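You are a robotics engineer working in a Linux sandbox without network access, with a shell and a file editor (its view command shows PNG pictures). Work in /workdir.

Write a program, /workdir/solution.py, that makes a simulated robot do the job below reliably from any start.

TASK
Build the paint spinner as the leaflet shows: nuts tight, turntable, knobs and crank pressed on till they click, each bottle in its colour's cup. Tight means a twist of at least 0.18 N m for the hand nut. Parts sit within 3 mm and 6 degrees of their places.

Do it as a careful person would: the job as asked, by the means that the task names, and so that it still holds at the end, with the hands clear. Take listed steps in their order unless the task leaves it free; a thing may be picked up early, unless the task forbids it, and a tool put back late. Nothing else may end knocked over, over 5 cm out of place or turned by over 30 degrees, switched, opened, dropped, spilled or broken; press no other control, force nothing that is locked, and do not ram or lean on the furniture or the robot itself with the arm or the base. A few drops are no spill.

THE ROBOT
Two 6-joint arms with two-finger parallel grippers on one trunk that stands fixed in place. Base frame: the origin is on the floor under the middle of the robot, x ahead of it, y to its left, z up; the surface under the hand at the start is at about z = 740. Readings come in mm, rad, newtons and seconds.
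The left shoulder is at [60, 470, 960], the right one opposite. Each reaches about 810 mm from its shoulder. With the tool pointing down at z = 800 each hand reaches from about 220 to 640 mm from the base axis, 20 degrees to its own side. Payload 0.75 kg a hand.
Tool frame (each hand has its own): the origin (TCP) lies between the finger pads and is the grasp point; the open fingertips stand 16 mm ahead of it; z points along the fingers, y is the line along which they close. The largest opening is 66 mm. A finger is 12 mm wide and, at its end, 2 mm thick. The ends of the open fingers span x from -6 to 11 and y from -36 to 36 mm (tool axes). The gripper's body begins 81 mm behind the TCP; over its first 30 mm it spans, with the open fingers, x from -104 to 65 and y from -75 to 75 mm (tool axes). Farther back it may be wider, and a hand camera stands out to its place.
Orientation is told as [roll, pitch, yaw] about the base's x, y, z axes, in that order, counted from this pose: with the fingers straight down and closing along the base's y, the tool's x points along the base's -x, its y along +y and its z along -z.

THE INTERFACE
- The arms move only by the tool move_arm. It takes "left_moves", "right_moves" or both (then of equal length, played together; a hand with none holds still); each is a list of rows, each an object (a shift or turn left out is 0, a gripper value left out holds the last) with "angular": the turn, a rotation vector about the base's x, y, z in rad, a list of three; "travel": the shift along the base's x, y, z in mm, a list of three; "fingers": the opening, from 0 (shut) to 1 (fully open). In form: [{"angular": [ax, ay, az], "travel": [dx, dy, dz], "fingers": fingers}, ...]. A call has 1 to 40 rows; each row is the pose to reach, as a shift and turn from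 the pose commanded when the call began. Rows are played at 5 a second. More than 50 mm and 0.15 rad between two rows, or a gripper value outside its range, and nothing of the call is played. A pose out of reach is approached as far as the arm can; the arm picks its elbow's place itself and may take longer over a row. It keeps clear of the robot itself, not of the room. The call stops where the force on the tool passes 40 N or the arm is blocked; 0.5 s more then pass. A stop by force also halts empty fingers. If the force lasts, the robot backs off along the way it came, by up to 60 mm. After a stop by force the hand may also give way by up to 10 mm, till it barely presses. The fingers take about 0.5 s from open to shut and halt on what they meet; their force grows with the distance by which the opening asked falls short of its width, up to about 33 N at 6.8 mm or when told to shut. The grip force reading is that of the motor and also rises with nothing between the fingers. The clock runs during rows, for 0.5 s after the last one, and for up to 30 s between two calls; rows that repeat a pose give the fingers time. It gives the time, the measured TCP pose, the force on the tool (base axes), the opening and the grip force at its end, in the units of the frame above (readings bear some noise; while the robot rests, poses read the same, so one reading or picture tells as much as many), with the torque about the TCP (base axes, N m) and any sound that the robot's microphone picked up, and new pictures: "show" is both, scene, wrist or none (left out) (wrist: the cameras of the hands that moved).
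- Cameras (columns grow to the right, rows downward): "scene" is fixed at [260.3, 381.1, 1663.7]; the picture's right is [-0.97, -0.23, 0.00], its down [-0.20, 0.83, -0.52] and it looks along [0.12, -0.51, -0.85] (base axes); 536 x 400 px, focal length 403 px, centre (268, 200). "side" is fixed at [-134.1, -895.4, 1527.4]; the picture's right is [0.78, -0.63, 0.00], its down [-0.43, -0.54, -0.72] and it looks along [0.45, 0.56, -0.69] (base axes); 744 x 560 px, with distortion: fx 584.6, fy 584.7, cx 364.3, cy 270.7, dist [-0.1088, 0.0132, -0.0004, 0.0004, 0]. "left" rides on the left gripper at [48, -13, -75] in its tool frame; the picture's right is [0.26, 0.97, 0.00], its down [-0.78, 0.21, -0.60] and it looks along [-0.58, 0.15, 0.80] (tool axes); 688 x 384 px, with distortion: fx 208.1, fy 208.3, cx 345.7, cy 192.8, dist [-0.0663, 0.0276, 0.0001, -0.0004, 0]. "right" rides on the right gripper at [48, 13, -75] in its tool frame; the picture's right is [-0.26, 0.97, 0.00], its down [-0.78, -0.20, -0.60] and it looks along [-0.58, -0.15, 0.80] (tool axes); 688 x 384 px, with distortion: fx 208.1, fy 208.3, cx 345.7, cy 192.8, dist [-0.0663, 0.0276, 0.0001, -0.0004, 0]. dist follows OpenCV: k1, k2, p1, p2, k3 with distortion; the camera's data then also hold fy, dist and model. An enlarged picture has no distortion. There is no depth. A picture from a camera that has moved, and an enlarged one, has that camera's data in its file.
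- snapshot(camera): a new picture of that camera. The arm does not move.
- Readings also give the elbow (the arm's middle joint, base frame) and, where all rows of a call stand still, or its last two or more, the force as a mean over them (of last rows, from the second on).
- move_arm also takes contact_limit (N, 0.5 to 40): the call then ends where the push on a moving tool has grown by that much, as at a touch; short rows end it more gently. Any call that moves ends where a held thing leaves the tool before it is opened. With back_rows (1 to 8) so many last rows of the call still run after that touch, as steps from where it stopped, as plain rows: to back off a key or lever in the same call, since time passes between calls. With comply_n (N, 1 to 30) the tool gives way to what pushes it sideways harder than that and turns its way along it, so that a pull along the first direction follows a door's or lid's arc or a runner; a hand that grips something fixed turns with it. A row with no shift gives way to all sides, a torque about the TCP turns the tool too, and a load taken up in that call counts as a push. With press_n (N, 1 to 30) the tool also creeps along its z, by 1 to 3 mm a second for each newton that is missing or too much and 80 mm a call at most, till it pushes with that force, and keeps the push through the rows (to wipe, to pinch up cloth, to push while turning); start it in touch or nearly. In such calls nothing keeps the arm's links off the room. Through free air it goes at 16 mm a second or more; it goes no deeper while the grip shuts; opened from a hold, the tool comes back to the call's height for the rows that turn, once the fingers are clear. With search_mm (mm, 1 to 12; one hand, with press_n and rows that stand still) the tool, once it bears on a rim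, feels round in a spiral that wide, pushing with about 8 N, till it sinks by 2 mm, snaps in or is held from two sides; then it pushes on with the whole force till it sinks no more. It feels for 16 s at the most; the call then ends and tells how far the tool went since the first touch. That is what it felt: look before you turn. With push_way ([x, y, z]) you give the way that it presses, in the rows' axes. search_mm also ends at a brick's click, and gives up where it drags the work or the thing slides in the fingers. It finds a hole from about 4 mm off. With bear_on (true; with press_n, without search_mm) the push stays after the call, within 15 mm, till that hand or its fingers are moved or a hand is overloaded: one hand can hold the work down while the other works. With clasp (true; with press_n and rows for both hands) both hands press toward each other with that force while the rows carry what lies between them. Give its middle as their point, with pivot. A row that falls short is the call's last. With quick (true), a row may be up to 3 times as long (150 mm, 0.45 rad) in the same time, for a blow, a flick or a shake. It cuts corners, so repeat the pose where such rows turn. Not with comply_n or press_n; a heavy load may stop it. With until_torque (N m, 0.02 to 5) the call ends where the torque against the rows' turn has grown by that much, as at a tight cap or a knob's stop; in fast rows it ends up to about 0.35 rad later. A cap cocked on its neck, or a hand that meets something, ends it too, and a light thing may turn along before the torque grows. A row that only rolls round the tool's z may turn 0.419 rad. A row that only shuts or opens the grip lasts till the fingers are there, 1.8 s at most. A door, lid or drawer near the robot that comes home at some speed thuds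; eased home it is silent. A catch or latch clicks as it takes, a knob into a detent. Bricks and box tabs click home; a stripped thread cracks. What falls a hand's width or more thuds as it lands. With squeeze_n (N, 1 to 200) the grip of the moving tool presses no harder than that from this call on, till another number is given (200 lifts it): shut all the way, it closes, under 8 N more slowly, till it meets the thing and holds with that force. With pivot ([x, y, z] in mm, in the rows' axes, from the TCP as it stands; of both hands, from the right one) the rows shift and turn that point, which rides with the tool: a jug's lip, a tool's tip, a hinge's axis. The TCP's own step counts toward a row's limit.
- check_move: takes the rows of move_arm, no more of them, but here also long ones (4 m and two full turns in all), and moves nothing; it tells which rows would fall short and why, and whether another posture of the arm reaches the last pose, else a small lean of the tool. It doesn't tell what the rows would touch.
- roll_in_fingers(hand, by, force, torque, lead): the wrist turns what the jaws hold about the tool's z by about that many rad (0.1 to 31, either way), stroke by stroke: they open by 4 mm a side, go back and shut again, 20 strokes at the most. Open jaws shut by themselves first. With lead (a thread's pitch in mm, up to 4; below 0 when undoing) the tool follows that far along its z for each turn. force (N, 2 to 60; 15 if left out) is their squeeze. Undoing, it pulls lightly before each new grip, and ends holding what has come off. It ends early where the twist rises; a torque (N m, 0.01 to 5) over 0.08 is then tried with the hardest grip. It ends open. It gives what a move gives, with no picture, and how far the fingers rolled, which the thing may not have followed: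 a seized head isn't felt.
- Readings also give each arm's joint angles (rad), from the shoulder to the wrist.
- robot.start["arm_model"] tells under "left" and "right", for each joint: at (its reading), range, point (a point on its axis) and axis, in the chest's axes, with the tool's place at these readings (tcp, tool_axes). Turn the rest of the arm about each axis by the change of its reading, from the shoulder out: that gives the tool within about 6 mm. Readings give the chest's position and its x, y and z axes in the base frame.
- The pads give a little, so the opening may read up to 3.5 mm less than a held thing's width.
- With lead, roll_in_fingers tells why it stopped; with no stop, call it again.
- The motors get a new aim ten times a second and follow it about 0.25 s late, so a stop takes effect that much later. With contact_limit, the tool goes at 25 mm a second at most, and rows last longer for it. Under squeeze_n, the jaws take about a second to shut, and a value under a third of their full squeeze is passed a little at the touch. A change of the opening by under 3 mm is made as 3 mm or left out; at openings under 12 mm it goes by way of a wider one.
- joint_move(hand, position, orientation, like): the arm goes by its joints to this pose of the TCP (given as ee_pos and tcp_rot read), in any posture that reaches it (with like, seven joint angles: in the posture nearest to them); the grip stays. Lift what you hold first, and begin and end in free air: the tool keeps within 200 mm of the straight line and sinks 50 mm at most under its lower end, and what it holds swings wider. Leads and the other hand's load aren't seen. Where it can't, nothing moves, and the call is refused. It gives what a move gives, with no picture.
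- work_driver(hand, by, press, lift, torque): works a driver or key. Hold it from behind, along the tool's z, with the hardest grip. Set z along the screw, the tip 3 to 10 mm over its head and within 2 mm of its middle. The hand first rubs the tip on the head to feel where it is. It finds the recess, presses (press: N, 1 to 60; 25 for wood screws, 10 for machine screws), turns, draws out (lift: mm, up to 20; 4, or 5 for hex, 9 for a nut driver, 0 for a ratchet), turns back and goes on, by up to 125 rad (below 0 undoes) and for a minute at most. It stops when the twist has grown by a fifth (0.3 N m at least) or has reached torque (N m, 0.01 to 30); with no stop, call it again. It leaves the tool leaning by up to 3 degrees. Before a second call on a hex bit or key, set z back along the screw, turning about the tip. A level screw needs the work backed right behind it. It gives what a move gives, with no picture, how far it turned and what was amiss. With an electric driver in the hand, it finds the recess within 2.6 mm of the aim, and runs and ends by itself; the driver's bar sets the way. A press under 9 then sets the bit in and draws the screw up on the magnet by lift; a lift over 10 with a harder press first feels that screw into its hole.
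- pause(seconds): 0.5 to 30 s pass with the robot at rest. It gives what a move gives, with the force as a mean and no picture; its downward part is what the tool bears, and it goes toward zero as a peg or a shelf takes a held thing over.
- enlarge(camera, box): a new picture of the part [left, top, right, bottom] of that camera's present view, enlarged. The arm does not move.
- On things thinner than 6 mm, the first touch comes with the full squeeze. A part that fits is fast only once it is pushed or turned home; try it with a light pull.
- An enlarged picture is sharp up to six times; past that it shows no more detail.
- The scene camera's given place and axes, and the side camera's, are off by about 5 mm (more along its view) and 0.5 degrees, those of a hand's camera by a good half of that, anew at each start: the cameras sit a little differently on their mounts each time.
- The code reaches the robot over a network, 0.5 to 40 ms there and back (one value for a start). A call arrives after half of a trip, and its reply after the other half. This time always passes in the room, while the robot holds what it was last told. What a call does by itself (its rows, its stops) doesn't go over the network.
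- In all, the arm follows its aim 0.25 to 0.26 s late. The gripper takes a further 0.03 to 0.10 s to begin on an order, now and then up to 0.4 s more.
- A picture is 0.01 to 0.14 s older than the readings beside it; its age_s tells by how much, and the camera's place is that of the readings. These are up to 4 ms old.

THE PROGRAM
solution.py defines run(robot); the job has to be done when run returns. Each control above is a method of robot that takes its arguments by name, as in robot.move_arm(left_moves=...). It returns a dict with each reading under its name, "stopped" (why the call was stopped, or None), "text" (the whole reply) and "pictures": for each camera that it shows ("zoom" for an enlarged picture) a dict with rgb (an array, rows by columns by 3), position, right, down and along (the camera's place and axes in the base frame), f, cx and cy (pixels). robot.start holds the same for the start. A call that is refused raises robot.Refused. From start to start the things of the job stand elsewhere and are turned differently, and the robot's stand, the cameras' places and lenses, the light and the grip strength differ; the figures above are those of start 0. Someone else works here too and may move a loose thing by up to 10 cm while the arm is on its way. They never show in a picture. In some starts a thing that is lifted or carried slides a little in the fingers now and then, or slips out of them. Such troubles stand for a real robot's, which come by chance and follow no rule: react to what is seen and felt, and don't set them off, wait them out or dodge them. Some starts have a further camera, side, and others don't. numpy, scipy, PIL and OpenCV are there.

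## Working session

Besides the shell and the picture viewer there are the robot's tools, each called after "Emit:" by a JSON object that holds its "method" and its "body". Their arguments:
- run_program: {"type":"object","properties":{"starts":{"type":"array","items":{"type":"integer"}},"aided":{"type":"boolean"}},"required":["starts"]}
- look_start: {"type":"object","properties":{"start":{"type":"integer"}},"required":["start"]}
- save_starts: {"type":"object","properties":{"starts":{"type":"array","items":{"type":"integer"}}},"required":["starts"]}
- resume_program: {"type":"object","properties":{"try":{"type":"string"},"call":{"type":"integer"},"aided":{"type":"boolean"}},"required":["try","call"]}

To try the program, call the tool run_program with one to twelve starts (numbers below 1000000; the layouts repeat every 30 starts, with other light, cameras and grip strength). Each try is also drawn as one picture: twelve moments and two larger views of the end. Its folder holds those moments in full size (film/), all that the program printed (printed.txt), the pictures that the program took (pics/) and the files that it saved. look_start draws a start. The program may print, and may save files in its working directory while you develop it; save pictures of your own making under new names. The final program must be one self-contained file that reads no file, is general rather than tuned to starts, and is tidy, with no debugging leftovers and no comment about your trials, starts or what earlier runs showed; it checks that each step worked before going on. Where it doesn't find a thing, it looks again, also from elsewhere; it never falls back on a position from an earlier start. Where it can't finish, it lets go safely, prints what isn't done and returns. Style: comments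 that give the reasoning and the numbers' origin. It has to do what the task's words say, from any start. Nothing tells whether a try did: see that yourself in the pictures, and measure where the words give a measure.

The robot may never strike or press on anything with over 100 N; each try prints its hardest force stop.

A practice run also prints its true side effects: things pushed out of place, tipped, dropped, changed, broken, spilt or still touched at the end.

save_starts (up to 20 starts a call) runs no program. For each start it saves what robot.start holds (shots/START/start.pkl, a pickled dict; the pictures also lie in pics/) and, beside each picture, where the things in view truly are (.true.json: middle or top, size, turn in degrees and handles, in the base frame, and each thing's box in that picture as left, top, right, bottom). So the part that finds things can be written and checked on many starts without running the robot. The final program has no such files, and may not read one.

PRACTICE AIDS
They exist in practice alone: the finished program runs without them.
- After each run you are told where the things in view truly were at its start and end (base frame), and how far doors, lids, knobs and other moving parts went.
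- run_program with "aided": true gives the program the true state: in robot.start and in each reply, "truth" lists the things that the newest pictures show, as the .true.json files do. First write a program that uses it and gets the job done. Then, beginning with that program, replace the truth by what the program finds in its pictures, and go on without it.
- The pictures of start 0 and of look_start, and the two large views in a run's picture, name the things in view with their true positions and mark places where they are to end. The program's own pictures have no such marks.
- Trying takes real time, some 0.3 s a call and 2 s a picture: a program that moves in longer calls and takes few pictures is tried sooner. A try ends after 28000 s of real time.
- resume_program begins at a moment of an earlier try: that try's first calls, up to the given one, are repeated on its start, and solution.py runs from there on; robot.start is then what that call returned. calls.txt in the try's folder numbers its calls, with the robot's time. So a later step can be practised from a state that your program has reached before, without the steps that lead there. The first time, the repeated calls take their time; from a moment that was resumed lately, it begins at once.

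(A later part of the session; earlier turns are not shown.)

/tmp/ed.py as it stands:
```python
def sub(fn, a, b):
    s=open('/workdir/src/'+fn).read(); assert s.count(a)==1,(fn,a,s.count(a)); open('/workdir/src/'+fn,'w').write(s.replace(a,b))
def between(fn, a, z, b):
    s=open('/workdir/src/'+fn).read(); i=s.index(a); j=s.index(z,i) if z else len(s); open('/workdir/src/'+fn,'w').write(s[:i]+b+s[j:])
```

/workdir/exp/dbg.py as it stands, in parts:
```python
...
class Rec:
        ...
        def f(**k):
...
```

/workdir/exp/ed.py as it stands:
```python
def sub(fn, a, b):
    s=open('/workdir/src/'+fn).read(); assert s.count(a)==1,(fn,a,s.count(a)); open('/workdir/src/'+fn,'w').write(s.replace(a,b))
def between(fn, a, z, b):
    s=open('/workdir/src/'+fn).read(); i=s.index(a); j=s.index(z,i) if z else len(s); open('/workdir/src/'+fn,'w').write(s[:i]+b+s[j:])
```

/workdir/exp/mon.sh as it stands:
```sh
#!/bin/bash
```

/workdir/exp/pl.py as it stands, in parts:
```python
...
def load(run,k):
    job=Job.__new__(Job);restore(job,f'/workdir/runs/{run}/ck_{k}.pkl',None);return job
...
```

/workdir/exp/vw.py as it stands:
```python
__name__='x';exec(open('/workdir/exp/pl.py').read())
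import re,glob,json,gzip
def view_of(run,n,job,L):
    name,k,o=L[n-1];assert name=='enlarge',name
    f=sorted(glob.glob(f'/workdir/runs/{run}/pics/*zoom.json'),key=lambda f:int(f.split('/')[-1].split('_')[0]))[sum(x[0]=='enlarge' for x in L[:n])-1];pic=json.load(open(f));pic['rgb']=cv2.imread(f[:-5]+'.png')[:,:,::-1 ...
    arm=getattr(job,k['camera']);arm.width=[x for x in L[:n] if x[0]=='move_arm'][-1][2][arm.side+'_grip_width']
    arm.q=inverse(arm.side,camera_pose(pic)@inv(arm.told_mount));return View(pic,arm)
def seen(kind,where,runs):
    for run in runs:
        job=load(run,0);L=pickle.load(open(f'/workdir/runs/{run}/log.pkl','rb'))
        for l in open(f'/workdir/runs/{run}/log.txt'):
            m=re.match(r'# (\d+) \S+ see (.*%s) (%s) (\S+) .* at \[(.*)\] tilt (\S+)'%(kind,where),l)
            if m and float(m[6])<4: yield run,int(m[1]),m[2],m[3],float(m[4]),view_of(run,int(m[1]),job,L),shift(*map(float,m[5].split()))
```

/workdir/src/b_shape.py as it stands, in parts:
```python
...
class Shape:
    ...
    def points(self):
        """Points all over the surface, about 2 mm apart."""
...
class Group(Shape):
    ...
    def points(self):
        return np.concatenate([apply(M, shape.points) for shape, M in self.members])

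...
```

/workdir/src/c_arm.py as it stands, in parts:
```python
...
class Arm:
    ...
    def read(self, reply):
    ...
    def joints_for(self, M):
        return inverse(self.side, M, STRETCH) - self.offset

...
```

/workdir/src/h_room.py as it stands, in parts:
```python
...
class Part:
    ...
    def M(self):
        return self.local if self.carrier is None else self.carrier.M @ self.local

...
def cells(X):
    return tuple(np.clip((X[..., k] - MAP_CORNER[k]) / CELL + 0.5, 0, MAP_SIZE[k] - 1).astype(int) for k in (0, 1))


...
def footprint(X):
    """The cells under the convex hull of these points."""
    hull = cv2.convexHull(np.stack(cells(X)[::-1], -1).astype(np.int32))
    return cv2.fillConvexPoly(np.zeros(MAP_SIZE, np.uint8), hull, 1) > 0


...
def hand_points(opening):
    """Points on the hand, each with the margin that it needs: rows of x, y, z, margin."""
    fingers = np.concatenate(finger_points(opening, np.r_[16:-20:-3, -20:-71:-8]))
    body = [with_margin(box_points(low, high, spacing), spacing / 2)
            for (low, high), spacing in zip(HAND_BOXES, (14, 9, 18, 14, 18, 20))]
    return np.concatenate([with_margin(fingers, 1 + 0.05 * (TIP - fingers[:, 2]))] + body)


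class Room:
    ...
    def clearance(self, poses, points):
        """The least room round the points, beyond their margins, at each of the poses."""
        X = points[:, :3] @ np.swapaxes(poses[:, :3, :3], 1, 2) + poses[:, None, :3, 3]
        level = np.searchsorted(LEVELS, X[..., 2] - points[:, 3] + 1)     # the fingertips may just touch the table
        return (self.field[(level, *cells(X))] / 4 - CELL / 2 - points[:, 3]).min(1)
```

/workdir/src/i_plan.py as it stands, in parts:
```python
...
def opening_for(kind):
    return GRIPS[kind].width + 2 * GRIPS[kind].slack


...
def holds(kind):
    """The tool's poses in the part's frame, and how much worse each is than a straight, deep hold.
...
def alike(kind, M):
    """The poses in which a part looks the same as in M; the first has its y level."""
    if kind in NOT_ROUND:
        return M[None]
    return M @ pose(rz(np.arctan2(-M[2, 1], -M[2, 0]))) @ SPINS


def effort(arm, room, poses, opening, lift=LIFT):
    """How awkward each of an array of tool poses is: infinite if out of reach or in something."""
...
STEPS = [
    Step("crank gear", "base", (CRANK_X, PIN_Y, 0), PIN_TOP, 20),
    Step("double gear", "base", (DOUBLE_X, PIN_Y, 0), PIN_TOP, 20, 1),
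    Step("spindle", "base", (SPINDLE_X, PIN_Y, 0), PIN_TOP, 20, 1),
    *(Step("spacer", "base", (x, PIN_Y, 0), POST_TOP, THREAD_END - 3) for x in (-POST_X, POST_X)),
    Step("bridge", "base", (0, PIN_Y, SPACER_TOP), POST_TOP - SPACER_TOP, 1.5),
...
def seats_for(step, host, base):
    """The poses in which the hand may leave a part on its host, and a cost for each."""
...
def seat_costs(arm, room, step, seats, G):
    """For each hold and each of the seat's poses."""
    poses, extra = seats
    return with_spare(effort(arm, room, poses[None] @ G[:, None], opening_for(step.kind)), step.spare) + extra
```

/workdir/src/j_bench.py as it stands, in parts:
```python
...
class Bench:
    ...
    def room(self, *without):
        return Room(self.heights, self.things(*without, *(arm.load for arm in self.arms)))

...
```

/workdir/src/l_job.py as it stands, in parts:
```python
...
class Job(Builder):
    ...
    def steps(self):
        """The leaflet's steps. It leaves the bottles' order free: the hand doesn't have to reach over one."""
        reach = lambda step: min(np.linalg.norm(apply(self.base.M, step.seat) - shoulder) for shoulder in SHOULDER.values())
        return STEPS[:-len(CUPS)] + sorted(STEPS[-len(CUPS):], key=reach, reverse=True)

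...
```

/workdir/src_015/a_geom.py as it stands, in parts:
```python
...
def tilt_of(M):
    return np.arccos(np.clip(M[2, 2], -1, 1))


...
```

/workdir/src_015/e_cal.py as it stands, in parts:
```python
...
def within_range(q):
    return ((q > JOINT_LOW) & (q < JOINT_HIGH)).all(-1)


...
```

Emit:
{"method": "run_program", "body": {"starts": [53,36,44,37,41,48,33,32,50,39,51,58]}}

```text
start 53: the program ran to its end; ended at 3401 s after 2275 calls; force stops 0; side effects: none; picture: runs/016_start53/film.png
truly, at the start (base frame, mm): spinner base middle [567.0, -95.0, 771.0], turned -20.0 degrees; crank gear middle [710.0, -351.0, 776.0], turned -173.0 degrees; double gear middle [541.0, -342.0, 762.0], turned -86.0 degrees; spindle gear middle [466.0, 109.0, 778.0], turned 158.0 degrees; spacer middle [406.0, 98.0, 763.0], turned 97.0 degrees; spacer middle [455.0, -286.0, 763.0], turned -88.0 degrees; gear bridge middle [605.0, -506.0, 762.0], turned -3.0 degrees; splash guard middle [636.0, 298.0, 768.0], turned 175.0 degrees; paper dish middle [484.0, 337.0, 753.0], turned 2.0 degrees; squeeze bottle middle [801.0, -378.0, 778.0], turned -177.0 degrees; squeeze bottle middle [637.0, -432.0, 783.0], turned -86.0 degrees; squeeze bottle middle [588.0, -435.0, 783.0], turned -36.0 degrees; hand nut middle [340.0, 202.0, 747.0], turned -14.0 degrees; hand nut middle [432.0, -360.0, 753.0], turned 94.0 degrees; crank middle [440.0, -409.0, 756.0], turned -157.0 degrees; crank grip middle [411.0, -489.0, 754.0], turned -84.0 degrees
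truly, at the end (base frame, mm): spinner base middle [560.0, -100.0, 771.0], turned -18.0 degrees; crank gear middle [634.0, -113.0, 779.0], turned -136.0 degrees; double gear middle [577.0, -95.0, 765.0], turned -22.0 degrees; spindle gear middle [520.0, -76.0, 781.0], turned -155.0 degrees; spacer middle [432.0, -48.0, 766.0], turned 111.0 degrees; spacer middle [693.0, -133.0, 766.0], turned 24.0 degrees; gear bridge middle [563.0, -90.0, 789.0], turned -18.0 degrees; splash guard middle [520.0, -76.0, 811.0], turned 74.0 degrees; paper dish middle [521.0, -76.0, 814.0], turned -117.0 degrees; squeeze bottle middle [801.0, -378.0, 778.0], turned -177.0 degrees; squeeze bottle middle [626.0, -187.0, 787.0], turned -73.0 degrees; squeeze bottle middle [641.0, -257.0, 752.0], turned -68.0 degrees; hand nut middle [433.0, -48.0, 797.0], turned 156.0 degrees; hand nut middle [693.0, -133.0, 796.0], turned 136.0 degrees; crank middle [640.0, -98.0, 810.0], turned 74.0 degrees; crank grip middle [412.0, -494.0, 754.0], turned -176.0 degrees
parts 17 t 145.2
nut Failure("the nut doesn't get tight")
crank Failure("the crank wasn't found")
grip KeyError('crank')
blue bottle Failure("the blue bottle wasn't found")
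red bottle Failure('the red bottle: is out of reach')

start 36: the program ran to its end; ended at 2183 s after 1220 calls; force stops 0; side effects: none; picture: runs/016_start36/film.png
truly, at the start (base frame, mm): spinner base middle [545.0, -150.0, 771.0], turned 0.0 degrees; crank gear middle [676.0, -322.0, 776.0], turned -100.0 degrees; double gear middle [553.0, -400.0, 762.0], turned -78.0 degrees; spindle gear middle [352.0, 24.0, 778.0], turned -68.0 degrees; spacer middle [462.0, -8.0, 749.0], turned 12.0 degrees; spacer middle [568.0, -298.0, 757.0], turned 55.0 degrees; gear bridge middle [608.0, -560.0, 762.0], turned 12.0 degrees; splash guard middle [616.0, 223.0, 767.0], turned -155.0 degrees; paper dish middle [359.0, 198.0, 753.0], turned -78.0 degrees; squeeze bottle middle [813.0, -479.0, 778.0], turned 83.0 degrees; squeeze bottle middle [698.0, -488.0, 783.0], turned 41.0 degrees; squeeze bottle middle [460.0, -512.0, 783.0], turned -88.0 degrees; hand nut middle [270.0, 170.0, 748.0], turned 77.0 degrees; hand nut middle [448.0, -433.0, 753.0], turned 102.0 degrees; crank middle [503.0, -507.0, 756.0], turned 92.0 degrees; crank grip middle [710.0, -595.0, 748.0], turned 72.0 degrees
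truly, at the end (base frame, mm): spinner base middle [544.0, -151.0, 771.0], turned 0.0 degrees; crank gear middle [619.0, -140.0, 779.0], turned -66.0 degrees; double gear middle [559.0, -141.0, 765.0], turned -84.0 degrees; spindle gear middle [499.0, -141.0, 781.0], turned 69.0 degrees; spacer middle [408.0, -141.0, 766.0], turned -178.0 degrees; spacer middle [682.0, -140.0, 766.0], turned -8.0 degrees; gear bridge middle [545.0, -141.0, 789.0], turned 1.0 degrees; splash guard middle [500.0, -141.0, 811.0], turned 120.0 degrees; paper dish middle [499.0, -141.0, 814.0], turned 109.0 degrees; squeeze bottle middle [813.0, -479.0, 778.0], turned 83.0 degrees; squeeze bottle middle [698.0, -487.0, 783.0], turned 41.0 degrees; squeeze bottle middle [459.0, -512.0, 783.0], turned -88.0 degrees; hand nut middle [270.0, 170.0, 748.0], turned 78.0 degrees; hand nut middle [407.0, -142.0, 796.0], turned -2.0 degrees; crank middle [631.0, -138.0, 810.0], turned 12.0 degrees; crank grip middle [354.0, 14.0, 754.0], turned -135.0 degrees
parts 17 t 145.2
nut Failure('the nut: is out of reach')
grip Failure("the grip: won't go on")

start 44: the program ran to its end; ended at 2255 s after 1356 calls; force stops 0; side effects: none; picture: runs/016_start44/film.png
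truly, at the start (base frame, mm): spinner base middle [506.0, -175.0, 771.0], turned -99.0 degrees; crank gear middle [533.0, -422.0, 776.0], turned -95.0 degrees; double gear middle [413.0, -411.0, 762.0], turned -95.0 degrees; spindle gear middle [456.0, 52.0, 778.0], turned -95.0 degrees; spacer middle [287.0, 41.0, 749.0], turned 84.0 degrees; spacer middle [343.0, -350.0, 763.0], turned -40.0 degrees; gear bridge middle [418.0, -580.0, 762.0], turned -5.0 degrees; splash guard middle [578.0, 204.0, 768.0], turned -147.0 degrees; paper dish middle [354.0, 252.0, 753.0], turned -147.0 degrees; squeeze bottle middle [637.0, -380.0, 778.0], turned -141.0 degrees; squeeze bottle middle [727.0, -549.0, 778.0], turned 142.0 degrees; squeeze bottle middle [434.0, -510.0, 783.0], turned -95.0 degrees; hand nut middle [337.0, 136.0, 753.0], turned -77.0 degrees; hand nut middle [303.0, -411.0, 753.0], turned 85.0 degrees; crank middle [298.0, -503.0, 756.0], turned -27.0 degrees; crank grip middle [357.0, -628.0, 748.0], turned 113.0 degrees
truly, at the end (base frame, mm): spinner base middle [505.0, -174.0, 771.0], turned -98.0 degrees; crank gear middle [504.0, -250.0, 779.0], turned -61.0 degrees; double gear middle [513.0, -190.0, 765.0], turned -70.0 degrees; spindle gear middle [520.0, -131.0, 781.0], turned -142.0 degrees; spacer middle [533.0, -40.0, 766.0], turned -62.0 degrees; spacer middle [496.0, -311.0, 766.0], turned -34.0 degrees; gear bridge middle [514.0, -176.0, 789.0], turned -98.0 degrees; splash guard middle [521.0, -132.0, 811.0], turned 51.0 degrees; paper dish middle [520.0, -132.0, 814.0], turned 38.0 degrees; squeeze bottle middle [436.0, -213.0, 787.0], turned 1.0 degrees; squeeze bottle middle [430.0, -254.0, 787.0], turned -132.0 degrees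; squeeze bottle middle [424.0, -296.0, 787.0], turned -15.0 degrees; hand nut middle [534.0, -40.0, 796.0], turned -25.0 degrees; hand nut middle [496.0, -312.0, 796.0], turned 111.0 degrees; crank middle [501.0, -263.0, 810.0], turned -103.0 degrees; crank grip middle [498.0, -277.0, 822.0], turned -54.0 degrees
parts 17 t 147.3

start 37: the program ran to its end; ended at 1839 s after 1153 calls; force stops 0; side effects: none; picture: runs/016_start37/film.png
truly, at the start (base frame, mm): spinner base middle [480.0, -188.0, 771.0], turned -84.0 degrees; crank gear middle [578.0, -422.0, 776.0], turned -86.0 degrees; double gear middle [458.0, -431.0, 762.0], turned -86.0 degrees; spindle gear middle [462.0, 26.0, 778.0], turned -148.0 degrees; spacer middle [300.0, 10.0, 763.0], turned -168.0 degrees; spacer middle [376.0, -346.0, 757.0], turned 162.0 degrees; gear bridge middle [487.0, -631.0, 760.0], turned 177.0 degrees; splash guard middle [605.0, 196.0, 767.0], turned -96.0 degrees; paper dish middle [318.0, 270.0, 752.0], turned 61.0 degrees; squeeze bottle middle [673.0, -387.0, 778.0], turned 78.0 degrees; squeeze bottle middle [672.0, -333.0, 778.0], turned -136.0 degrees; squeeze bottle middle [543.0, -502.0, 783.0], turned 156.0 degrees; hand nut middle [286.0, 59.0, 753.0], turned -120.0 degrees; hand nut middle [314.0, -505.0, 753.0], turned -70.0 degrees; crank middle [367.0, -513.0, 756.0], turned 4.0 degrees; crank grip middle [361.0, -425.0, 754.0], turned -4.0 degrees
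truly, at the end (base frame, mm): spinner base middle [480.0, -189.0, 771.0], turned -84.0 degrees; crank gear middle [498.0, -262.0, 779.0], turned -76.0 degrees; double gear middle [492.0, -203.0, 765.0], turned -78.0 degrees; spindle gear middle [486.0, -143.0, 781.0], turned -134.0 degrees; spacer middle [477.0, -51.0, 766.0], turned 125.0 degrees; spacer middle [504.0, -324.0, 766.0], turned 155.0 degrees; gear bridge middle [490.0, -189.0, 789.0], turned -84.0 degrees; splash guard middle [485.0, -143.0, 811.0], turned -170.0 degrees; paper dish middle [486.0, -142.0, 814.0], turned -164.0 degrees; squeeze bottle middle [423.0, -242.0, 787.0], turned -180.0 degrees; squeeze bottle middle [427.0, -284.0, 787.0], turned -102.0 degrees; squeeze bottle middle [430.0, -326.0, 787.0], turned -156.0 degrees; hand nut middle [477.0, -52.0, 796.0], turned 44.0 degrees; hand nut middle [504.0, -324.0, 796.0], turned -58.0 degrees; crank middle [498.0, -275.0, 810.0], turned -87.0 degrees; crank grip middle [499.0, -290.0, 822.0], turned -42.0 degrees
parts 17 t 146.2

start 41: the program ran to its end; ended at 2189 s after 1307 calls; force stops 1, the hardest at 44 N; side effects: none; picture: runs/016_start41/film.png
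truly, at the start (base frame, mm): spinner base middle [400.0, -311.0, 771.0], turned 172.0 degrees; crank gear middle [426.0, -584.0, 776.0], turned -104.0 degrees; double gear middle [310.0, -555.0, 762.0], turned -104.0 degrees; spindle gear middle [291.0, -184.0, 756.0], turned -15.0 degrees; spacer middle [461.0, -146.0, 763.0], turned -6.0 degrees; spacer middle [240.0, -478.0, 763.0], turned -150.0 degrees; gear bridge middle [288.0, -722.0, 762.0], turned -14.0 degrees; splash guard middle [651.0, 21.0, 767.0], turned -110.0 degrees; paper dish middle [362.0, 123.0, 753.0], turned 32.0 degrees; squeeze bottle middle [521.0, -707.0, 778.0], turned -149.0 degrees; squeeze bottle middle [430.0, -685.0, 783.0], turned 3.0 degrees; squeeze bottle middle [330.0, -668.0, 783.0], turned -179.0 degrees; hand nut middle [290.0, -44.0, 753.0], turned 66.0 degrees; hand nut middle [201.0, -537.0, 753.0], turned 76.0 degrees; crank middle [193.0, -636.0, 756.0], turned -18.0 degrees; crank grip middle [258.0, -639.0, 760.0], turned 76.0 degrees
truly, at the end (base frame, mm): spinner base middle [360.0, -322.0, 771.0], turned 168.0 degrees; crank gear middle [284.0, -316.0, 779.0], turned -44.0 degrees; double gear middle [343.0, -329.0, 765.0], turned -58.0 degrees; spindle gear middle [402.0, -341.0, 781.0], turned -90.0 degrees; spacer middle [492.0, -360.0, 766.0], turned 13.0 degrees; spacer middle [224.0, -303.0, 766.0], turned 169.0 degrees; gear bridge middle [358.0, -332.0, 789.0], turned 168.0 degrees; splash guard middle [402.0, -341.0, 811.0], turned 163.0 degrees; paper dish middle [401.0, -341.0, 814.0], turned 36.0 degrees; squeeze bottle middle [327.0, -250.0, 787.0], turned 40.0 degrees; squeeze bottle middle [285.0, -242.0, 787.0], turned 19.0 degrees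; squeeze bottle middle [244.0, -232.0, 787.0], turned -147.0 degrees; hand nut middle [492.0, -360.0, 796.0], turned -44.0 degrees; hand nut middle [224.0, -303.0, 796.0], turned 107.0 degrees; crank middle [271.0, -314.0, 810.0], turned 172.0 degrees; crank grip middle [256.0, -639.0, 760.0], turned 76.0 degrees
parts 17 t 237.5
crank Failure("the crank wasn't found")
grip KeyError('crank')

start 48: the program ran to its end; ended at 2545 s after 1545 calls; force stops 0; side effects: none; picture: runs/016_start48/film.png
truly, at the start (base frame, mm): spinner base middle [526.0, -137.0, 771.0], turned 5.0 degrees; crank gear middle [654.0, -388.0, 776.0], turned -81.0 degrees; double gear middle [535.0, -406.0, 762.0], turned -81.0 degrees; spindle gear middle [497.0, 46.0, 778.0], turned 58.0 degrees; spacer middle [365.0, 18.0, 763.0], turned -63.0 degrees; spacer middle [534.0, -285.0, 757.0], turned -124.0 degrees; gear bridge middle [580.0, -569.0, 762.0], turned 9.0 degrees; splash guard middle [584.0, 224.0, 768.0], turned 96.0 degrees; paper dish middle [386.0, 213.0, 753.0], turned -90.0 degrees; squeeze bottle middle [769.0, -380.0, 778.0], turned -78.0 degrees; squeeze bottle middle [778.0, -446.0, 778.0], turned 21.0 degrees; squeeze bottle middle [534.0, -513.0, 783.0], turned -154.0 degrees; hand nut middle [318.0, 68.0, 753.0], turned 24.0 degrees; hand nut middle [393.0, -429.0, 753.0], turned 18.0 degrees; crank middle [396.0, -513.0, 756.0], turned 133.0 degrees; crank grip middle [485.0, -505.0, 754.0], turned 125.0 degrees
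truly, at the end (base frame, mm): spinner base middle [526.0, -138.0, 771.0], turned 4.0 degrees; crank gear middle [600.0, -123.0, 779.0], turned -43.0 degrees; double gear middle [540.0, -128.0, 765.0], turned -73.0 degrees; spindle gear middle [480.0, -131.0, 781.0], turned -19.0 degrees; spacer middle [388.0, -138.0, 766.0], turned -48.0 degrees; spacer middle [662.0, -118.0, 766.0], turned -31.0 degrees; gear bridge middle [525.0, -128.0, 789.0], turned 4.0 degrees; splash guard middle [481.0, -133.0, 811.0], turned -16.0 degrees; paper dish middle [480.0, -132.0, 814.0], turned -6.0 degrees; squeeze bottle middle [579.0, -198.0, 787.0], turned -14.0 degrees; squeeze bottle middle [621.0, -195.0, 787.0], turned 80.0 degrees; squeeze bottle middle [663.0, -191.0, 787.0], turned -39.0 degrees; hand nut middle [388.0, -139.0, 796.0], turned 97.0 degrees; hand nut middle [661.0, -118.0, 796.0], turned 36.0 degrees; crank middle [612.0, -122.0, 810.0], turned 3.0 degrees; crank grip middle [628.0, -121.0, 822.0], turned -133.0 degrees
parts 17 t 147.5

start 33: the program ran to its end; ended at 2473 s after 1552 calls; force stops 0; side effects: none; picture: runs/016_start33/film.png
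truly, at the start (base frame, mm): spinner base middle [557.0, -210.0, 771.0], turned 6.0 degrees; crank gear middle [664.0, -399.0, 776.0], turned -84.0 degrees; double gear middle [545.0, -411.0, 762.0], turned -84.0 degrees; spindle gear middle [554.0, 21.0, 778.0], turned -175.0 degrees; spacer middle [342.0, 2.0, 757.0], turned 10.0 degrees; spacer middle [469.0, -397.0, 763.0], turned 22.0 degrees; gear bridge middle [583.0, -576.0, 762.0], turned 6.0 degrees; splash guard middle [663.0, 215.0, 768.0], turned 102.0 degrees; paper dish middle [396.0, 249.0, 753.0], turned 81.0 degrees; squeeze bottle middle [758.0, -368.0, 778.0], turned 113.0 degrees; squeeze bottle middle [648.0, -514.0, 783.0], turned 146.0 degrees; squeeze bottle middle [562.0, -498.0, 783.0], turned 62.0 degrees; hand nut middle [558.0, 146.0, 753.0], turned -2.0 degrees; hand nut middle [494.0, -535.0, 753.0], turned 105.0 degrees; crank middle [409.0, -508.0, 756.0], turned -169.0 degrees; crank grip middle [466.0, -496.0, 754.0], turned 114.0 degrees
truly, at the end (base frame, mm): spinner base middle [556.0, -210.0, 771.0], turned 6.0 degrees; crank gear middle [629.0, -192.0, 779.0], turned -65.0 degrees; double gear middle [569.0, -198.0, 765.0], turned -67.0 degrees; spindle gear middle [510.0, -205.0, 781.0], turned -98.0 degrees; spacer middle [691.0, -185.0, 766.0], turned -132.0 degrees; spacer middle [418.0, -214.0, 766.0], turned 44.0 degrees; gear bridge middle [555.0, -200.0, 789.0], turned 6.0 degrees; splash guard middle [510.0, -205.0, 811.0], turned 79.0 degrees; paper dish middle [510.0, -205.0, 814.0], turned 73.0 degrees; squeeze bottle middle [611.0, -267.0, 787.0], turned -165.0 degrees; squeeze bottle middle [652.0, -263.0, 787.0], turned 166.0 degrees; squeeze bottle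 middle [693.0, -259.0, 787.0], turned 27.0 degrees; hand nut middle [691.0, -186.0, 796.0], turned 155.0 degrees; hand nut middle [418.0, -214.0, 796.0], turned -143.0 degrees; crank middle [642.0, -191.0, 810.0], turned 6.0 degrees; crank grip middle [657.0, -189.0, 822.0], turned -113.0 degrees
parts 17 t 147.1

start 32: the program ran to its end; ended at 2128 s after 1257 calls; force stops 0; side effects: none; picture: runs/016_start32/film.png
truly, at the start (base frame, mm): spinner base middle [476.0, -148.0, 771.0], turned -5.0 degrees; crank gear middle [594.0, -414.0, 776.0], turned -85.0 degrees; double gear middle [474.0, -425.0, 762.0], turned -85.0 degrees; spindle gear middle [338.0, 14.0, 778.0], turned 5.0 degrees; spacer middle [379.0, 24.0, 763.0], turned -85.0 degrees; spacer middle [399.0, -315.0, 757.0], turned -17.0 degrees; gear bridge middle [509.0, -591.0, 762.0], turned 5.0 degrees; splash guard middle [516.0, 216.0, 768.0], turned -86.0 degrees; paper dish middle [309.0, 241.0, 753.0], turned -69.0 degrees; squeeze bottle middle [702.0, -467.0, 778.0], turned -160.0 degrees; squeeze bottle middle [758.0, -484.0, 778.0], turned 71.0 degrees; squeeze bottle middle [513.0, -519.0, 783.0], turned -85.0 degrees; hand nut middle [306.0, 106.0, 753.0], turned -147.0 degrees; hand nut middle [417.0, -529.0, 753.0], turned 16.0 degrees; crank middle [336.0, -512.0, 756.0], turned -85.0 degrees; crank grip middle [378.0, -449.0, 754.0], turned 56.0 degrees
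truly, at the end (base frame, mm): spinner base middle [476.0, -148.0, 771.0], turned -5.0 degrees; crank gear middle [551.0, -145.0, 779.0], turned -24.0 degrees; double gear middle [491.0, -140.0, 765.0], turned -57.0 degrees; spindle gear middle [432.0, -134.0, 781.0], turned -32.0 degrees; spacer middle [340.0, -125.0, 766.0], turned -85.0 degrees; spacer middle [613.0, -151.0, 766.0], turned -110.0 degrees; gear bridge middle [477.0, -139.0, 789.0], turned -5.0 degrees; splash guard middle [432.0, -134.0, 811.0], turned 171.0 degrees; paper dish middle [432.0, -133.0, 814.0], turned 27.0 degrees; squeeze bottle middle [518.0, -215.0, 787.0], turned -2.0 degrees; squeeze bottle middle [560.0, -219.0, 787.0], turned 155.0 degrees; squeeze bottle middle [602.0, -223.0, 787.0], turned -60.0 degrees; hand nut middle [340.0, -126.0, 796.0], turned -36.0 degrees; hand nut middle [613.0, -151.0, 796.0], turned -40.0 degrees; crank middle [563.0, -140.0, 810.0], turned 25.0 degrees; crank grip middle [376.0, -450.0, 754.0], turned -38.0 degrees
parts 17 t 143.2
grip Failure('the grip: is out of reach')

start 50: the program ran to its end; ended at 2176 s after 1317 calls; force stops 0; side effects: none; picture: runs/016_start50/film.png
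truly, at the start (base frame, mm): spinner base middle [528.0, -96.0, 771.0], turned -77.0 degrees; crank gear middle [654.0, -314.0, 776.0], turned -78.0 degrees; double gear middle [537.0, -339.0, 762.0], turned -78.0 degrees; spindle gear middle [443.0, 117.0, 778.0], turned -78.0 degrees; spacer middle [385.0, 100.0, 763.0], turned -78.0 degrees; spacer middle [444.0, -262.0, 757.0], turned -90.0 degrees; gear bridge middle [590.0, -499.0, 762.0], turned 12.0 degrees; splash guard middle [557.0, 295.0, 768.0], turned 61.0 degrees; paper dish middle [308.0, 338.0, 752.0], turned 174.0 degrees; squeeze bottle middle [771.0, -395.0, 752.0], turned -84.0 degrees; squeeze bottle middle [733.0, -245.0, 778.0], turned -154.0 degrees; squeeze bottle middle [675.0, -538.0, 778.0], turned 30.0 degrees; hand nut middle [424.0, 175.0, 753.0], turned 74.0 degrees; hand nut middle [462.0, -414.0, 753.0], turned -159.0 degrees; crank middle [609.0, -422.0, 756.0], turned 42.0 degrees; crank grip middle [481.0, -473.0, 754.0], turned -54.0 degrees
truly, at the end (base frame, mm): spinner base middle [528.0, -96.0, 771.0], turned -77.0 degrees; crank gear middle [554.0, -167.0, 779.0], turned -50.0 degrees; double gear middle [541.0, -108.0, 765.0], turned -84.0 degrees; spindle gear middle [527.0, -50.0, 781.0], turned -88.0 degrees; spacer middle [507.0, 40.0, 766.0], turned -82.0 degrees; spacer middle [568.0, -226.0, 766.0], turned -104.0 degrees; gear bridge middle [537.0, -93.0, 789.0], turned -77.0 degrees; splash guard middle [527.0, -49.0, 811.0], turned 133.0 degrees; paper dish middle [527.0, -50.0, 814.0], turned -61.0 degrees; squeeze bottle middle [786.0, -385.0, 752.0], turned -81.0 degrees; squeeze bottle middle [488.0, -197.0, 787.0], turned -68.0 degrees; squeeze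 bottle middle [497.0, -238.0, 787.0], turned 66.0 degrees; hand nut middle [506.0, 40.0, 796.0], turned 111.0 degrees; hand nut middle [568.0, -227.0, 796.0], turned -158.0 degrees; crank middle [558.0, -179.0, 810.0], turned -74.0 degrees; crank grip middle [562.0, -193.0, 822.0], turned -41.0 degrees
parts 17 t 144.4
red bottle Failure('the red bottle: is out of reach')

start 39: the program ran to its end; ended at 2206 s after 1326 calls; force stops 0; side effects: none; picture: runs/016_start39/film.png
truly, at the start (base frame, mm): spinner base middle [473.0, -230.0, 771.0], turned -96.0 degrees; crank gear middle [526.0, -482.0, 776.0], turned -96.0 degrees; double gear middle [407.0, -469.0, 762.0], turned -96.0 degrees; spindle gear middle [358.0, -1.0, 778.0], turned 39.0 degrees; spacer middle [290.0, 12.0, 749.0], turned -90.0 degrees; spacer middle [337.0, -372.0, 757.0], turned 159.0 degrees; gear bridge middle [409.0, -638.0, 762.0], turned -6.0 degrees; splash guard middle [642.0, 147.0, 768.0], turned -104.0 degrees; paper dish middle [374.0, 232.0, 753.0], turned -58.0 degrees; squeeze bottle middle [676.0, -587.0, 778.0], turned 99.0 degrees; squeeze bottle middle [610.0, -392.0, 778.0], turned -115.0 degrees; squeeze bottle middle [302.0, -571.0, 783.0], turned 24.0 degrees; hand nut middle [313.0, 127.0, 750.0], turned 151.0 degrees; hand nut middle [280.0, -469.0, 753.0], turned 103.0 degrees; crank middle [251.0, -545.0, 756.0], turned -95.0 degrees; crank grip middle [392.0, -543.0, 754.0], turned -123.0 degrees
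truly, at the end (base frame, mm): spinner base middle [473.0, -230.0, 771.0], turned -96.0 degrees; crank gear middle [475.0, -306.0, 779.0], turned -85.0 degrees; double gear middle [482.0, -246.0, 765.0], turned -94.0 degrees; spindle gear middle [488.0, -186.0, 781.0], turned 7.0 degrees; spacer middle [498.0, -95.0, 766.0], turned 52.0 degrees; spacer middle [468.0, -367.0, 766.0], turned -127.0 degrees; gear bridge middle [483.0, -231.0, 789.0], turned -97.0 degrees; splash guard middle [488.0, -187.0, 811.0], turned -22.0 degrees; paper dish middle [376.0, 233.0, 753.0], turned -57.0 degrees; squeeze bottle middle [406.0, -270.0, 787.0], turned -161.0 degrees; squeeze bottle middle [401.0, -313.0, 787.0], turned -105.0 degrees; squeeze bottle middle [396.0, -354.0, 787.0], turned 120.0 degrees; hand nut middle [499.0, -95.0, 796.0], turned 106.0 degrees; hand nut middle [468.0, -367.0, 796.0], turned 89.0 degrees; crank middle [474.0, -318.0, 810.0], turned -95.0 degrees; crank grip middle [473.0, -334.0, 822.0], turned -30.0 degrees
parts 17 t 146.1
dish Failure('the dish: is out of reach')

start 51: the program ran to its end; ended at 1813 s after 1138 calls; force stops 0; side effects: none; picture: runs/016_start51/film.png
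truly, at the start (base frame, mm): spinner base middle [482.0, -125.0, 771.0], turned -79.0 degrees; crank gear middle [586.0, -357.0, 776.0], turned -81.0 degrees; double gear middle [447.0, -411.0, 762.0], turned -166.0 degrees; spindle gear middle [280.0, 53.0, 778.0], turned 82.0 degrees; spacer middle [400.0, 70.0, 763.0], turned 166.0 degrees; spacer middle [370.0, -242.0, 757.0], turned 83.0 degrees; gear bridge middle [599.0, -578.0, 754.0], turned -168.0 degrees; splash guard middle [499.0, 247.0, 768.0], turned -83.0 degrees; paper dish middle [335.0, 239.0, 753.0], turned -83.0 degrees; squeeze bottle middle [633.0, -469.0, 783.0], turned -1.0 degrees; squeeze bottle middle [572.0, -458.0, 783.0], turned -81.0 degrees; squeeze bottle middle [376.0, -523.0, 783.0], turned 75.0 degrees; hand nut middle [255.0, 228.0, 753.0], turned -167.0 degrees; hand nut middle [361.0, -403.0, 753.0], turned 99.0 degrees; crank middle [361.0, -460.0, 756.0], turned 66.0 degrees; crank grip middle [397.0, -655.0, 748.0], turned -103.0 degrees
truly, at the end (base frame, mm): spinner base middle [482.0, -125.0, 771.0], turned -79.0 degrees; crank gear middle [506.0, -196.0, 779.0], turned -86.0 degrees; double gear middle [495.0, -137.0, 765.0], turned -170.0 degrees; spindle gear middle [482.0, -79.0, 781.0], turned 126.0 degrees; spacer middle [465.0, 11.0, 766.0], turned 136.0 degrees; spacer middle [518.0, -257.0, 766.0], turned 50.0 degrees; gear bridge middle [492.0, -123.0, 789.0], turned -79.0 degrees; splash guard middle [483.0, -79.0, 811.0], turned -39.0 degrees; paper dish middle [482.0, -78.0, 814.0], turned 89.0 degrees; squeeze bottle middle [429.0, -183.0, 787.0], turned 57.0 degrees; squeeze bottle middle [438.0, -224.0, 787.0], turned 10.0 degrees; squeeze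 bottle middle [446.0, -266.0, 787.0], turned -178.0 degrees; hand nut middle [255.0, 228.0, 753.0], turned -167.0 degrees; hand nut middle [518.0, -257.0, 796.0], turned 59.0 degrees; crank middle [509.0, -209.0, 810.0], turned -74.0 degrees; crank grip middle [513.0, -223.0, 822.0], turned 10.0 degrees
parts 17 t 146.1
nut Failure('the nut: is out of reach')

start 58: the program ran to its end; ended at 1851 s after 1138 calls; force stops 0; side effects: none; picture: runs/016_start58/film.png
truly, at the start (base frame, mm): spinner base middle [486.0, -234.0, 771.0], turned -12.0 degrees; crank gear middle [585.0, -469.0, 776.0], turned -90.0 degrees; double gear middle [465.0, -468.0, 762.0], turned -90.0 degrees; spindle gear middle [512.0, -40.0, 778.0], turned 142.0 degrees; spacer middle [406.0, -72.0, 749.0], turned 8.0 degrees; spacer middle [375.0, -428.0, 763.0], turned -90.0 degrees; gear bridge middle [467.0, -630.0, 762.0], turned 0.0 degrees; splash guard middle [572.0, 101.0, 768.0], turned -151.0 degrees; paper dish middle [349.0, 210.0, 753.0], turned -40.0 degrees; squeeze bottle middle [711.0, -555.0, 778.0], turned -87.0 degrees; squeeze bottle middle [766.0, -474.0, 778.0], turned 163.0 degrees; squeeze bottle middle [494.0, -565.0, 783.0], turned -90.0 degrees; hand nut middle [340.0, 72.0, 753.0], turned 95.0 degrees; hand nut middle [355.0, -477.0, 753.0], turned 90.0 degrees; crank middle [338.0, -558.0, 756.0], turned -171.0 degrees; crank grip middle [449.0, -578.0, 754.0], turned -169.0 degrees
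truly, at the end (base frame, mm): spinner base middle [486.0, -234.0, 771.0], turned -12.0 degrees; crank gear middle [562.0, -240.0, 779.0], turned -69.0 degrees; double gear middle [503.0, -227.0, 765.0], turned -63.0 degrees; spindle gear middle [444.0, -215.0, 781.0], turned 71.0 degrees; spacer middle [355.0, -195.0, 766.0], turned -91.0 degrees; spacer middle [622.0, -253.0, 766.0], turned 58.0 degrees; gear bridge middle [489.0, -224.0, 789.0], turned -12.0 degrees; splash guard middle [444.0, -215.0, 811.0], turned 132.0 degrees; paper dish middle [444.0, -214.0, 814.0], turned -11.0 degrees; squeeze bottle middle [520.0, -305.0, 787.0], turned 80.0 degrees; squeeze bottle middle [562.0, -314.0, 787.0], turned -133.0 degrees; squeeze bottle middle [601.0, -324.0, 787.0], turned -103.0 degrees; hand nut middle [354.0, -195.0, 796.0], turned -160.0 degrees; hand nut middle [622.0, -253.0, 796.0], turned -150.0 degrees; crank middle [574.0, -243.0, 810.0], turned -14.0 degrees; crank grip middle [589.0, -247.0, 822.0], turned -87.0 degrees
parts 17 t 146.8
```

```bash
cd /workdir; sort -k2 -n /tmp/mon.txt | tail -1; pkill -f mon.sh; cat > exp/s2.sh <<'E'
#!/bin/bash
# usage: s2.sh run starts... : only the steps that were not plain
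r=$1; shift
for s in "$@"; do echo "== $s"; grep -E "^# [0-9]+ [0-9]+s (CHECK|plan|sunk|searched|turned|mishap|seen on|pressed)" runs/${r}_start$s/log.txt | awk '{k=$4; if(k=="CHECKPOINT"){printf "\n%s@%s",$5,$2} else if(k=="plan"){printf " P:%s",substr($5,1,5)} else if(k=="seen"){printf " SEEN%s",$7} else if(k=="pressed"){printf " pr"} else if(k=="mishap"){printf " !%s%s%s",$5,$6,$7} else printf " %s%.0f",substr(k,1,2),$5}' | grep -E '!|SEEN.*SEEN|tu.*tu|su.* su' | sed -E 's/( ![^ ]+)(\1)+/\1*/g' | cut -c1-200; done
E
chmod +x exp/s2.sh; exp/s2.sh 016 53 36 44 37 41 48 33 32 50 39 51 58
```

```text
00:22:53 3427 0.14 11 16 15 312 16 288 286 15 286 15 313 15 329 15 289 15 291 15 290 15 290 15 15 298 291 
== 53
11@1733 P:knob P:knob !wasn'tbetweenthe P:knob su2 pr SEEN0.95
12@1828 P:crank P:crank su8 se4 pr SEEN0.32 SEEN0.31 !isn'tonits
14@2016 P:blue su16 se9 SEEN0.15 SEEN0.14 !isn'tonits
16@2212 !isoutof*
== 36
2@169 P:spind !isn'twhereit P:spind su0 SEEN0.73
7@563 !isoutof*
8@652 P:guard su1 su-0 SEEN0.83
9@709 P:turnt P:turnt su1 pr SEEN0.91
11@810 P:knob !wasn'tbetweenthe P:knob su14 se1 pr SEEN0.98
13@946 P:grip !blockedthefingers P:grip !blockedthefingers P:grip P:grip su14 se12 !won'tgoon su14 se11 !won'tgoon P:grip su14 se12 !won'tgoon su14 se12 !won'tgoon P:grip su15 se11 !won'tgoon su14 se1
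== 44
1@132 P:doubl su6 tu5 tu6 tu10 tu8 tu6 SEEN0.93 SEEN0.85 su7 tu9 tu7 tu5 tu1 SEEN0.96
8@871 P:guard P:guard su3 su0 SEEN0.98
9@955 P:turnt P:turnt su1 pr SEEN0.93
== 37
6@316 P:nut !sitsbadlyin su16 se7 SEEN0.93
9@790 P:turnt P:turnt su2 pr SEEN0.91
14@1030 P:red !stoppedinrow P:red su0 SEEN0.77
== 41
1@183 P:doubl !stoppedinrow P:doubl su28 se12 tu6 tu6 tu6 tu1 SEEN0.97
4@360 P:space !isn'twhereit P:space su-0 SEEN0.84
12@1035 P:crank su6 se-3 !stoppedinrow*
== 48
1@129 P:doubl su30 se13 SEEN0.92 SEEN0.93
5@285 P:bridg !stoppedinrow P:bridg su2 se1 SEEN0.89
7@547 P:nut su15 se14 !won'tgoon su6 SEEN0.62
8@995 P:guard su-0 su-1 su-1 su-0 !won'tgoon su-0 SEEN0.96
9@1110 P:turnt P:turnt su2 pr SEEN0.90
14@1363 P:blue su16 se9 SEEN0.30 SEEN0.32 !isn'tonits P:blue !can'tbeseen P:blue su3 SEEN0.65
== 33
8@1008 P:guard P:guard !stoppedinrow P:guard su-2 SEEN0.85
9@1116 P:turnt P:turnt su10 se1 pr SEEN0.92
11@1248 P:knob P:knob !wasn'tbetweenthe P:knob su1 pr SEEN0.97
== 32
11@929 P:knob !wasn'tbetweenthe P:knob su2 pr SEEN0.81
13@1052 !isoutof*
== 50
3@209 P:space su56 se44 se31 SEEN0.93 SEEN0.93 su4 SEEN0.84
5@302 P:bridg su4 se6 SEEN0.79 SEEN0.81
6@342 P:nut su11 se2 SEEN0.72 SEEN0.98
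8@839 P:guard su2 su3 SEEN0.93
11@976 P:knob P:knob !wasn'tbetweenthe P:knob !wasn'tbetweenthe P:knob su0 pr SEEN0.91
14@1175 P:red !stoppedinrow !isoutof*
== 39
6@328 P:nut P:nut !wasn'tbetweenthe P:nut su5 SEEN0.76
10@952 !isoutof*
11@1041 P:knob !wasn'tbetweenthe P:knob !wasn'tbetweenthe P:knob !wasn'tbetweenthe P:knob su14 se-0 pr SEEN0.96
== 51
5@280 !isoutof* P:bridg su5 se0 SEEN0.76
6@328 !isoutof*
8@597 P:guard su-0 su-2 su-1 su-1 !won'tgoon su-2 su5 su2 su-0 !won'tgoon P:guard su0 SEEN0.94
13@972 P:grip su10 se9 !won'tgoon su10 se-1 pr SEEN0.79
== 58
11@894 P:knob !wasn'tbetweenthe P:knob su14 se1 pr SEEN0.95
```

```bash
cd /workdir
cat > exp/t.py <<'E'
exec(open('/workdir/exp/vw.py').read())
ims=[]
for s,k,kind in((53,16,'red bottle'),(36,8,'nut'),(32,14,'grip'),(50,15,'red bottle'),(39,11,'dish'),(51,7,'nut')):
    job=load(f'016_start{s}',k);p=max([p for p in job.parts if p.kind==kind and p.carrier is None],key=lambda p:p.M[1,3]);room=job.room(p);G,own=holds(kind)
    print(s,kind,p.middle,np.degrees(tilt_of(p.M)).round(),p.points[:,2].min().round(1))
    step=[s for s in STEPS if s.kind==kind][0];seats=seats_for(step,job.fitted[step.host].M,job.base.M)
    for arm in job.arms:
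        T=(alike(kind,p.M)[None]@G[:,None]).reshape(-1,4,4);a=within_range(arm.joints_for(T))
        if a.any():
            c=room.clearance(T[a],hand_points(opening_for(kind)));print('  ',arm.side,'range',a.sum(),'clear',c.max(),'effort',effort(arm,room,T,opening_for(kind)).min().round(1),end='')
        print(' seat',arm.side,seat_costs(arm,room,step,seats,G).min().round(1),end='')
    print()
    h=room.heights;im=cv2.applyColorMap(np.clip((h-735)*2,0,255).astype(np.uint8),cv2.COLORMAP_TURBO);im[h>=990]=255;im[footprint(p.points)]=(255,0,255)
    im=cv2.copyMakeBorder(im,90,90,90,90,0);i,j=cells(p.middle);ims.append(cv2.resize(im[i:i+180,j:j+180][::-1,::-1],None,fx=1.5,fy=1.5,interpolation=0))
cv2.imwrite('/workdir/v/a.png',np.vstack([np.hstack(ims[:3]),np.hstack(ims[3:])]))
E
python3 exp/t.py; grep -h -B2 "mishap wasn't between" runs/016_*/log.txt | grep "g[1-9]" | sed -E 's/.*( w[0-9.]+ g[0-9]+).*/\1/' | tr '\n' ' '; grep -h -A9 "plan knob" runs/016_*/log.txt | grep -E "fingers<grasp.* g[1-9]" | sed -E 's/.*( w[0-9.]+) g.*/\1/' | tr '\n' ' '
```

```text
53 red bottle [ 799.41 -384.52  778.53] 1.0 740.8
   right range 6 clear 52.75 effort 3.8 seat right 0.9 seat left inf
36 nut [263.26 171.92 748.46] 0.0 741.0
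   right range 102 clear -8.0 effort inf seat right 0.5   left range 884 clear -2.6 effort inf seat left 1.2
32 grip [ 378.78 -448.87  754.24] 90.0 746.4
   right range 978 clear -2.0 effort inf seat right 0.2 seat left inf
50 red bottle [ 785.05 -382.75  751.58] 90.0 739.7
 seat right 0.0 seat left inf
39 dish [376.09 230.57 749.33] 0.0 742.3
   right range 22 clear -4.0 effort inf seat right 0.1   left range 206 clear -3.5 effort inf seat left inf
51 nut [256.57 228.5  754.47] 0.0 747.0
   right range 12 clear -11.0 effort inf seat right 0.0   left range 852 clear -0.30000000000000004 effort inf seat left 0.0
 w0.0 g24  w33.8 g33  w33.0 g33  w0.0 g25  w33.2 g33  w38.5 g1  w33.0 g33  w33.0 g32  w33.1 g33  w32.8 g34  w33.2 g33  w33.1 g33  w0.0  w24.4  w24.7  w33.8  w24.3  w33.0  w33.0  w24.8  w24.1  w24.5  w24.6  w23.6  w33.2  w33.1  w24.1 
```

View /workdir/v/a.png

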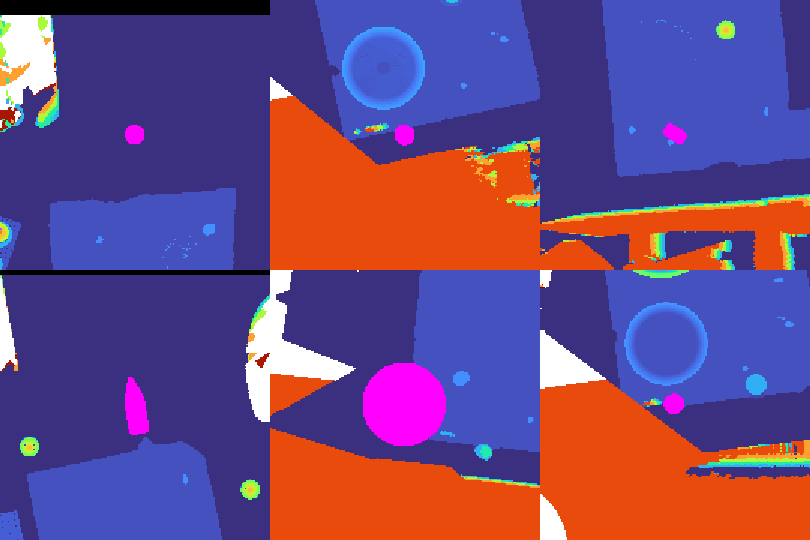

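```bash
cd /workdir; rm -f v/a.jpg; grep -E "ends|plan grip" runs/016_start36/log.txt | cut -c1-90 | sed 's/np.float..//g' | head -12; echo; grep -h " ends (" runs/016_*/log.txt | sed -E 's/.*\(np.float64\(([0-9.]+)\), np.float32\(([0-9.]{4}).*/\1:\2/' | sort | tr '\n' ' ' | sed 's/27.4://g'; python3 - <<'E'
import cv2,glob,numpy as np
a=sorted(glob.glob('runs/016_start32/o*grip*'))[1];f=sorted(glob.glob('runs/016_start36/o*grip*'));print(len(f))
ims=[cv2.imread(x)[40:340,194:494] for x in (a,f[1],f[-8],f[-3])]
cv2.imwrite('v/a.jpg',np.hstack(ims))
E
```

```text
# 953 1607s see grip tell_ends 0.83 d [ 0.28 -0.09  0.52] [ 1.71 -3.46  1.7 ] at [ 705.14 
# 953 1607s ends ((27.4), (0.9218753))
# 953 1607s plan grip 9.98 right 89.66 90.00 [-10.83   6.25  17.  ] [338.31  25.69 753.85]
# 974 1653s see grip tell_ends 0.79 d [ 0.32 -0.1   0.44] [ 1.38 -3.12  1.79] at [ 704.92 
# 974 1653s ends ((27.4), (0.91741335))
# 974 1653s plan grip 10.45 right 89.58 90.00 [-10.83   6.25  15.  ] [338.31  25.69 753.85
# 993 1692s see grip tell_ends 0.79 d [ 0.27 -0.09  0.11] [ 1.34 -4.04  1.74] at [ 704.9  
# 993 1692s ends ((27.4), (0.93635476))
# 993 1692s plan grip 13.27 right 89.58 90.00 [-10.83   6.25  17.  ] [338.31  25.69 753.85
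# 1007 1717s ends None
# 1027 1756s see grip tell_ends 0.89 d [-0.46 -0.46  0.02] [-0.04 -0.16  1.03] at [338.05 
# 1027 1756s ends ((27.4), (0.9824965))

0.0:0.21 0.0:0.22 0.0:0.22 0.0:0.23 0.0:0.23 0.0:0.23 0.0:0.23 0.0:0.88 0.0:0.97 0.17 0.23 0.25 0.88 0.91 0.91 0.92 0.92 0.93 0.98 0.98 1.00 1.03 1.08 1.12 1.13 1.13 1.13 1.14 1.14 1.14 1.14 1.15 1.15 1.16 1.16 1.20 1.24 1.25 1.25 1.27 1.27 1.30 1.31 1.39 1.53 1.60 1.97 2.03 39
```

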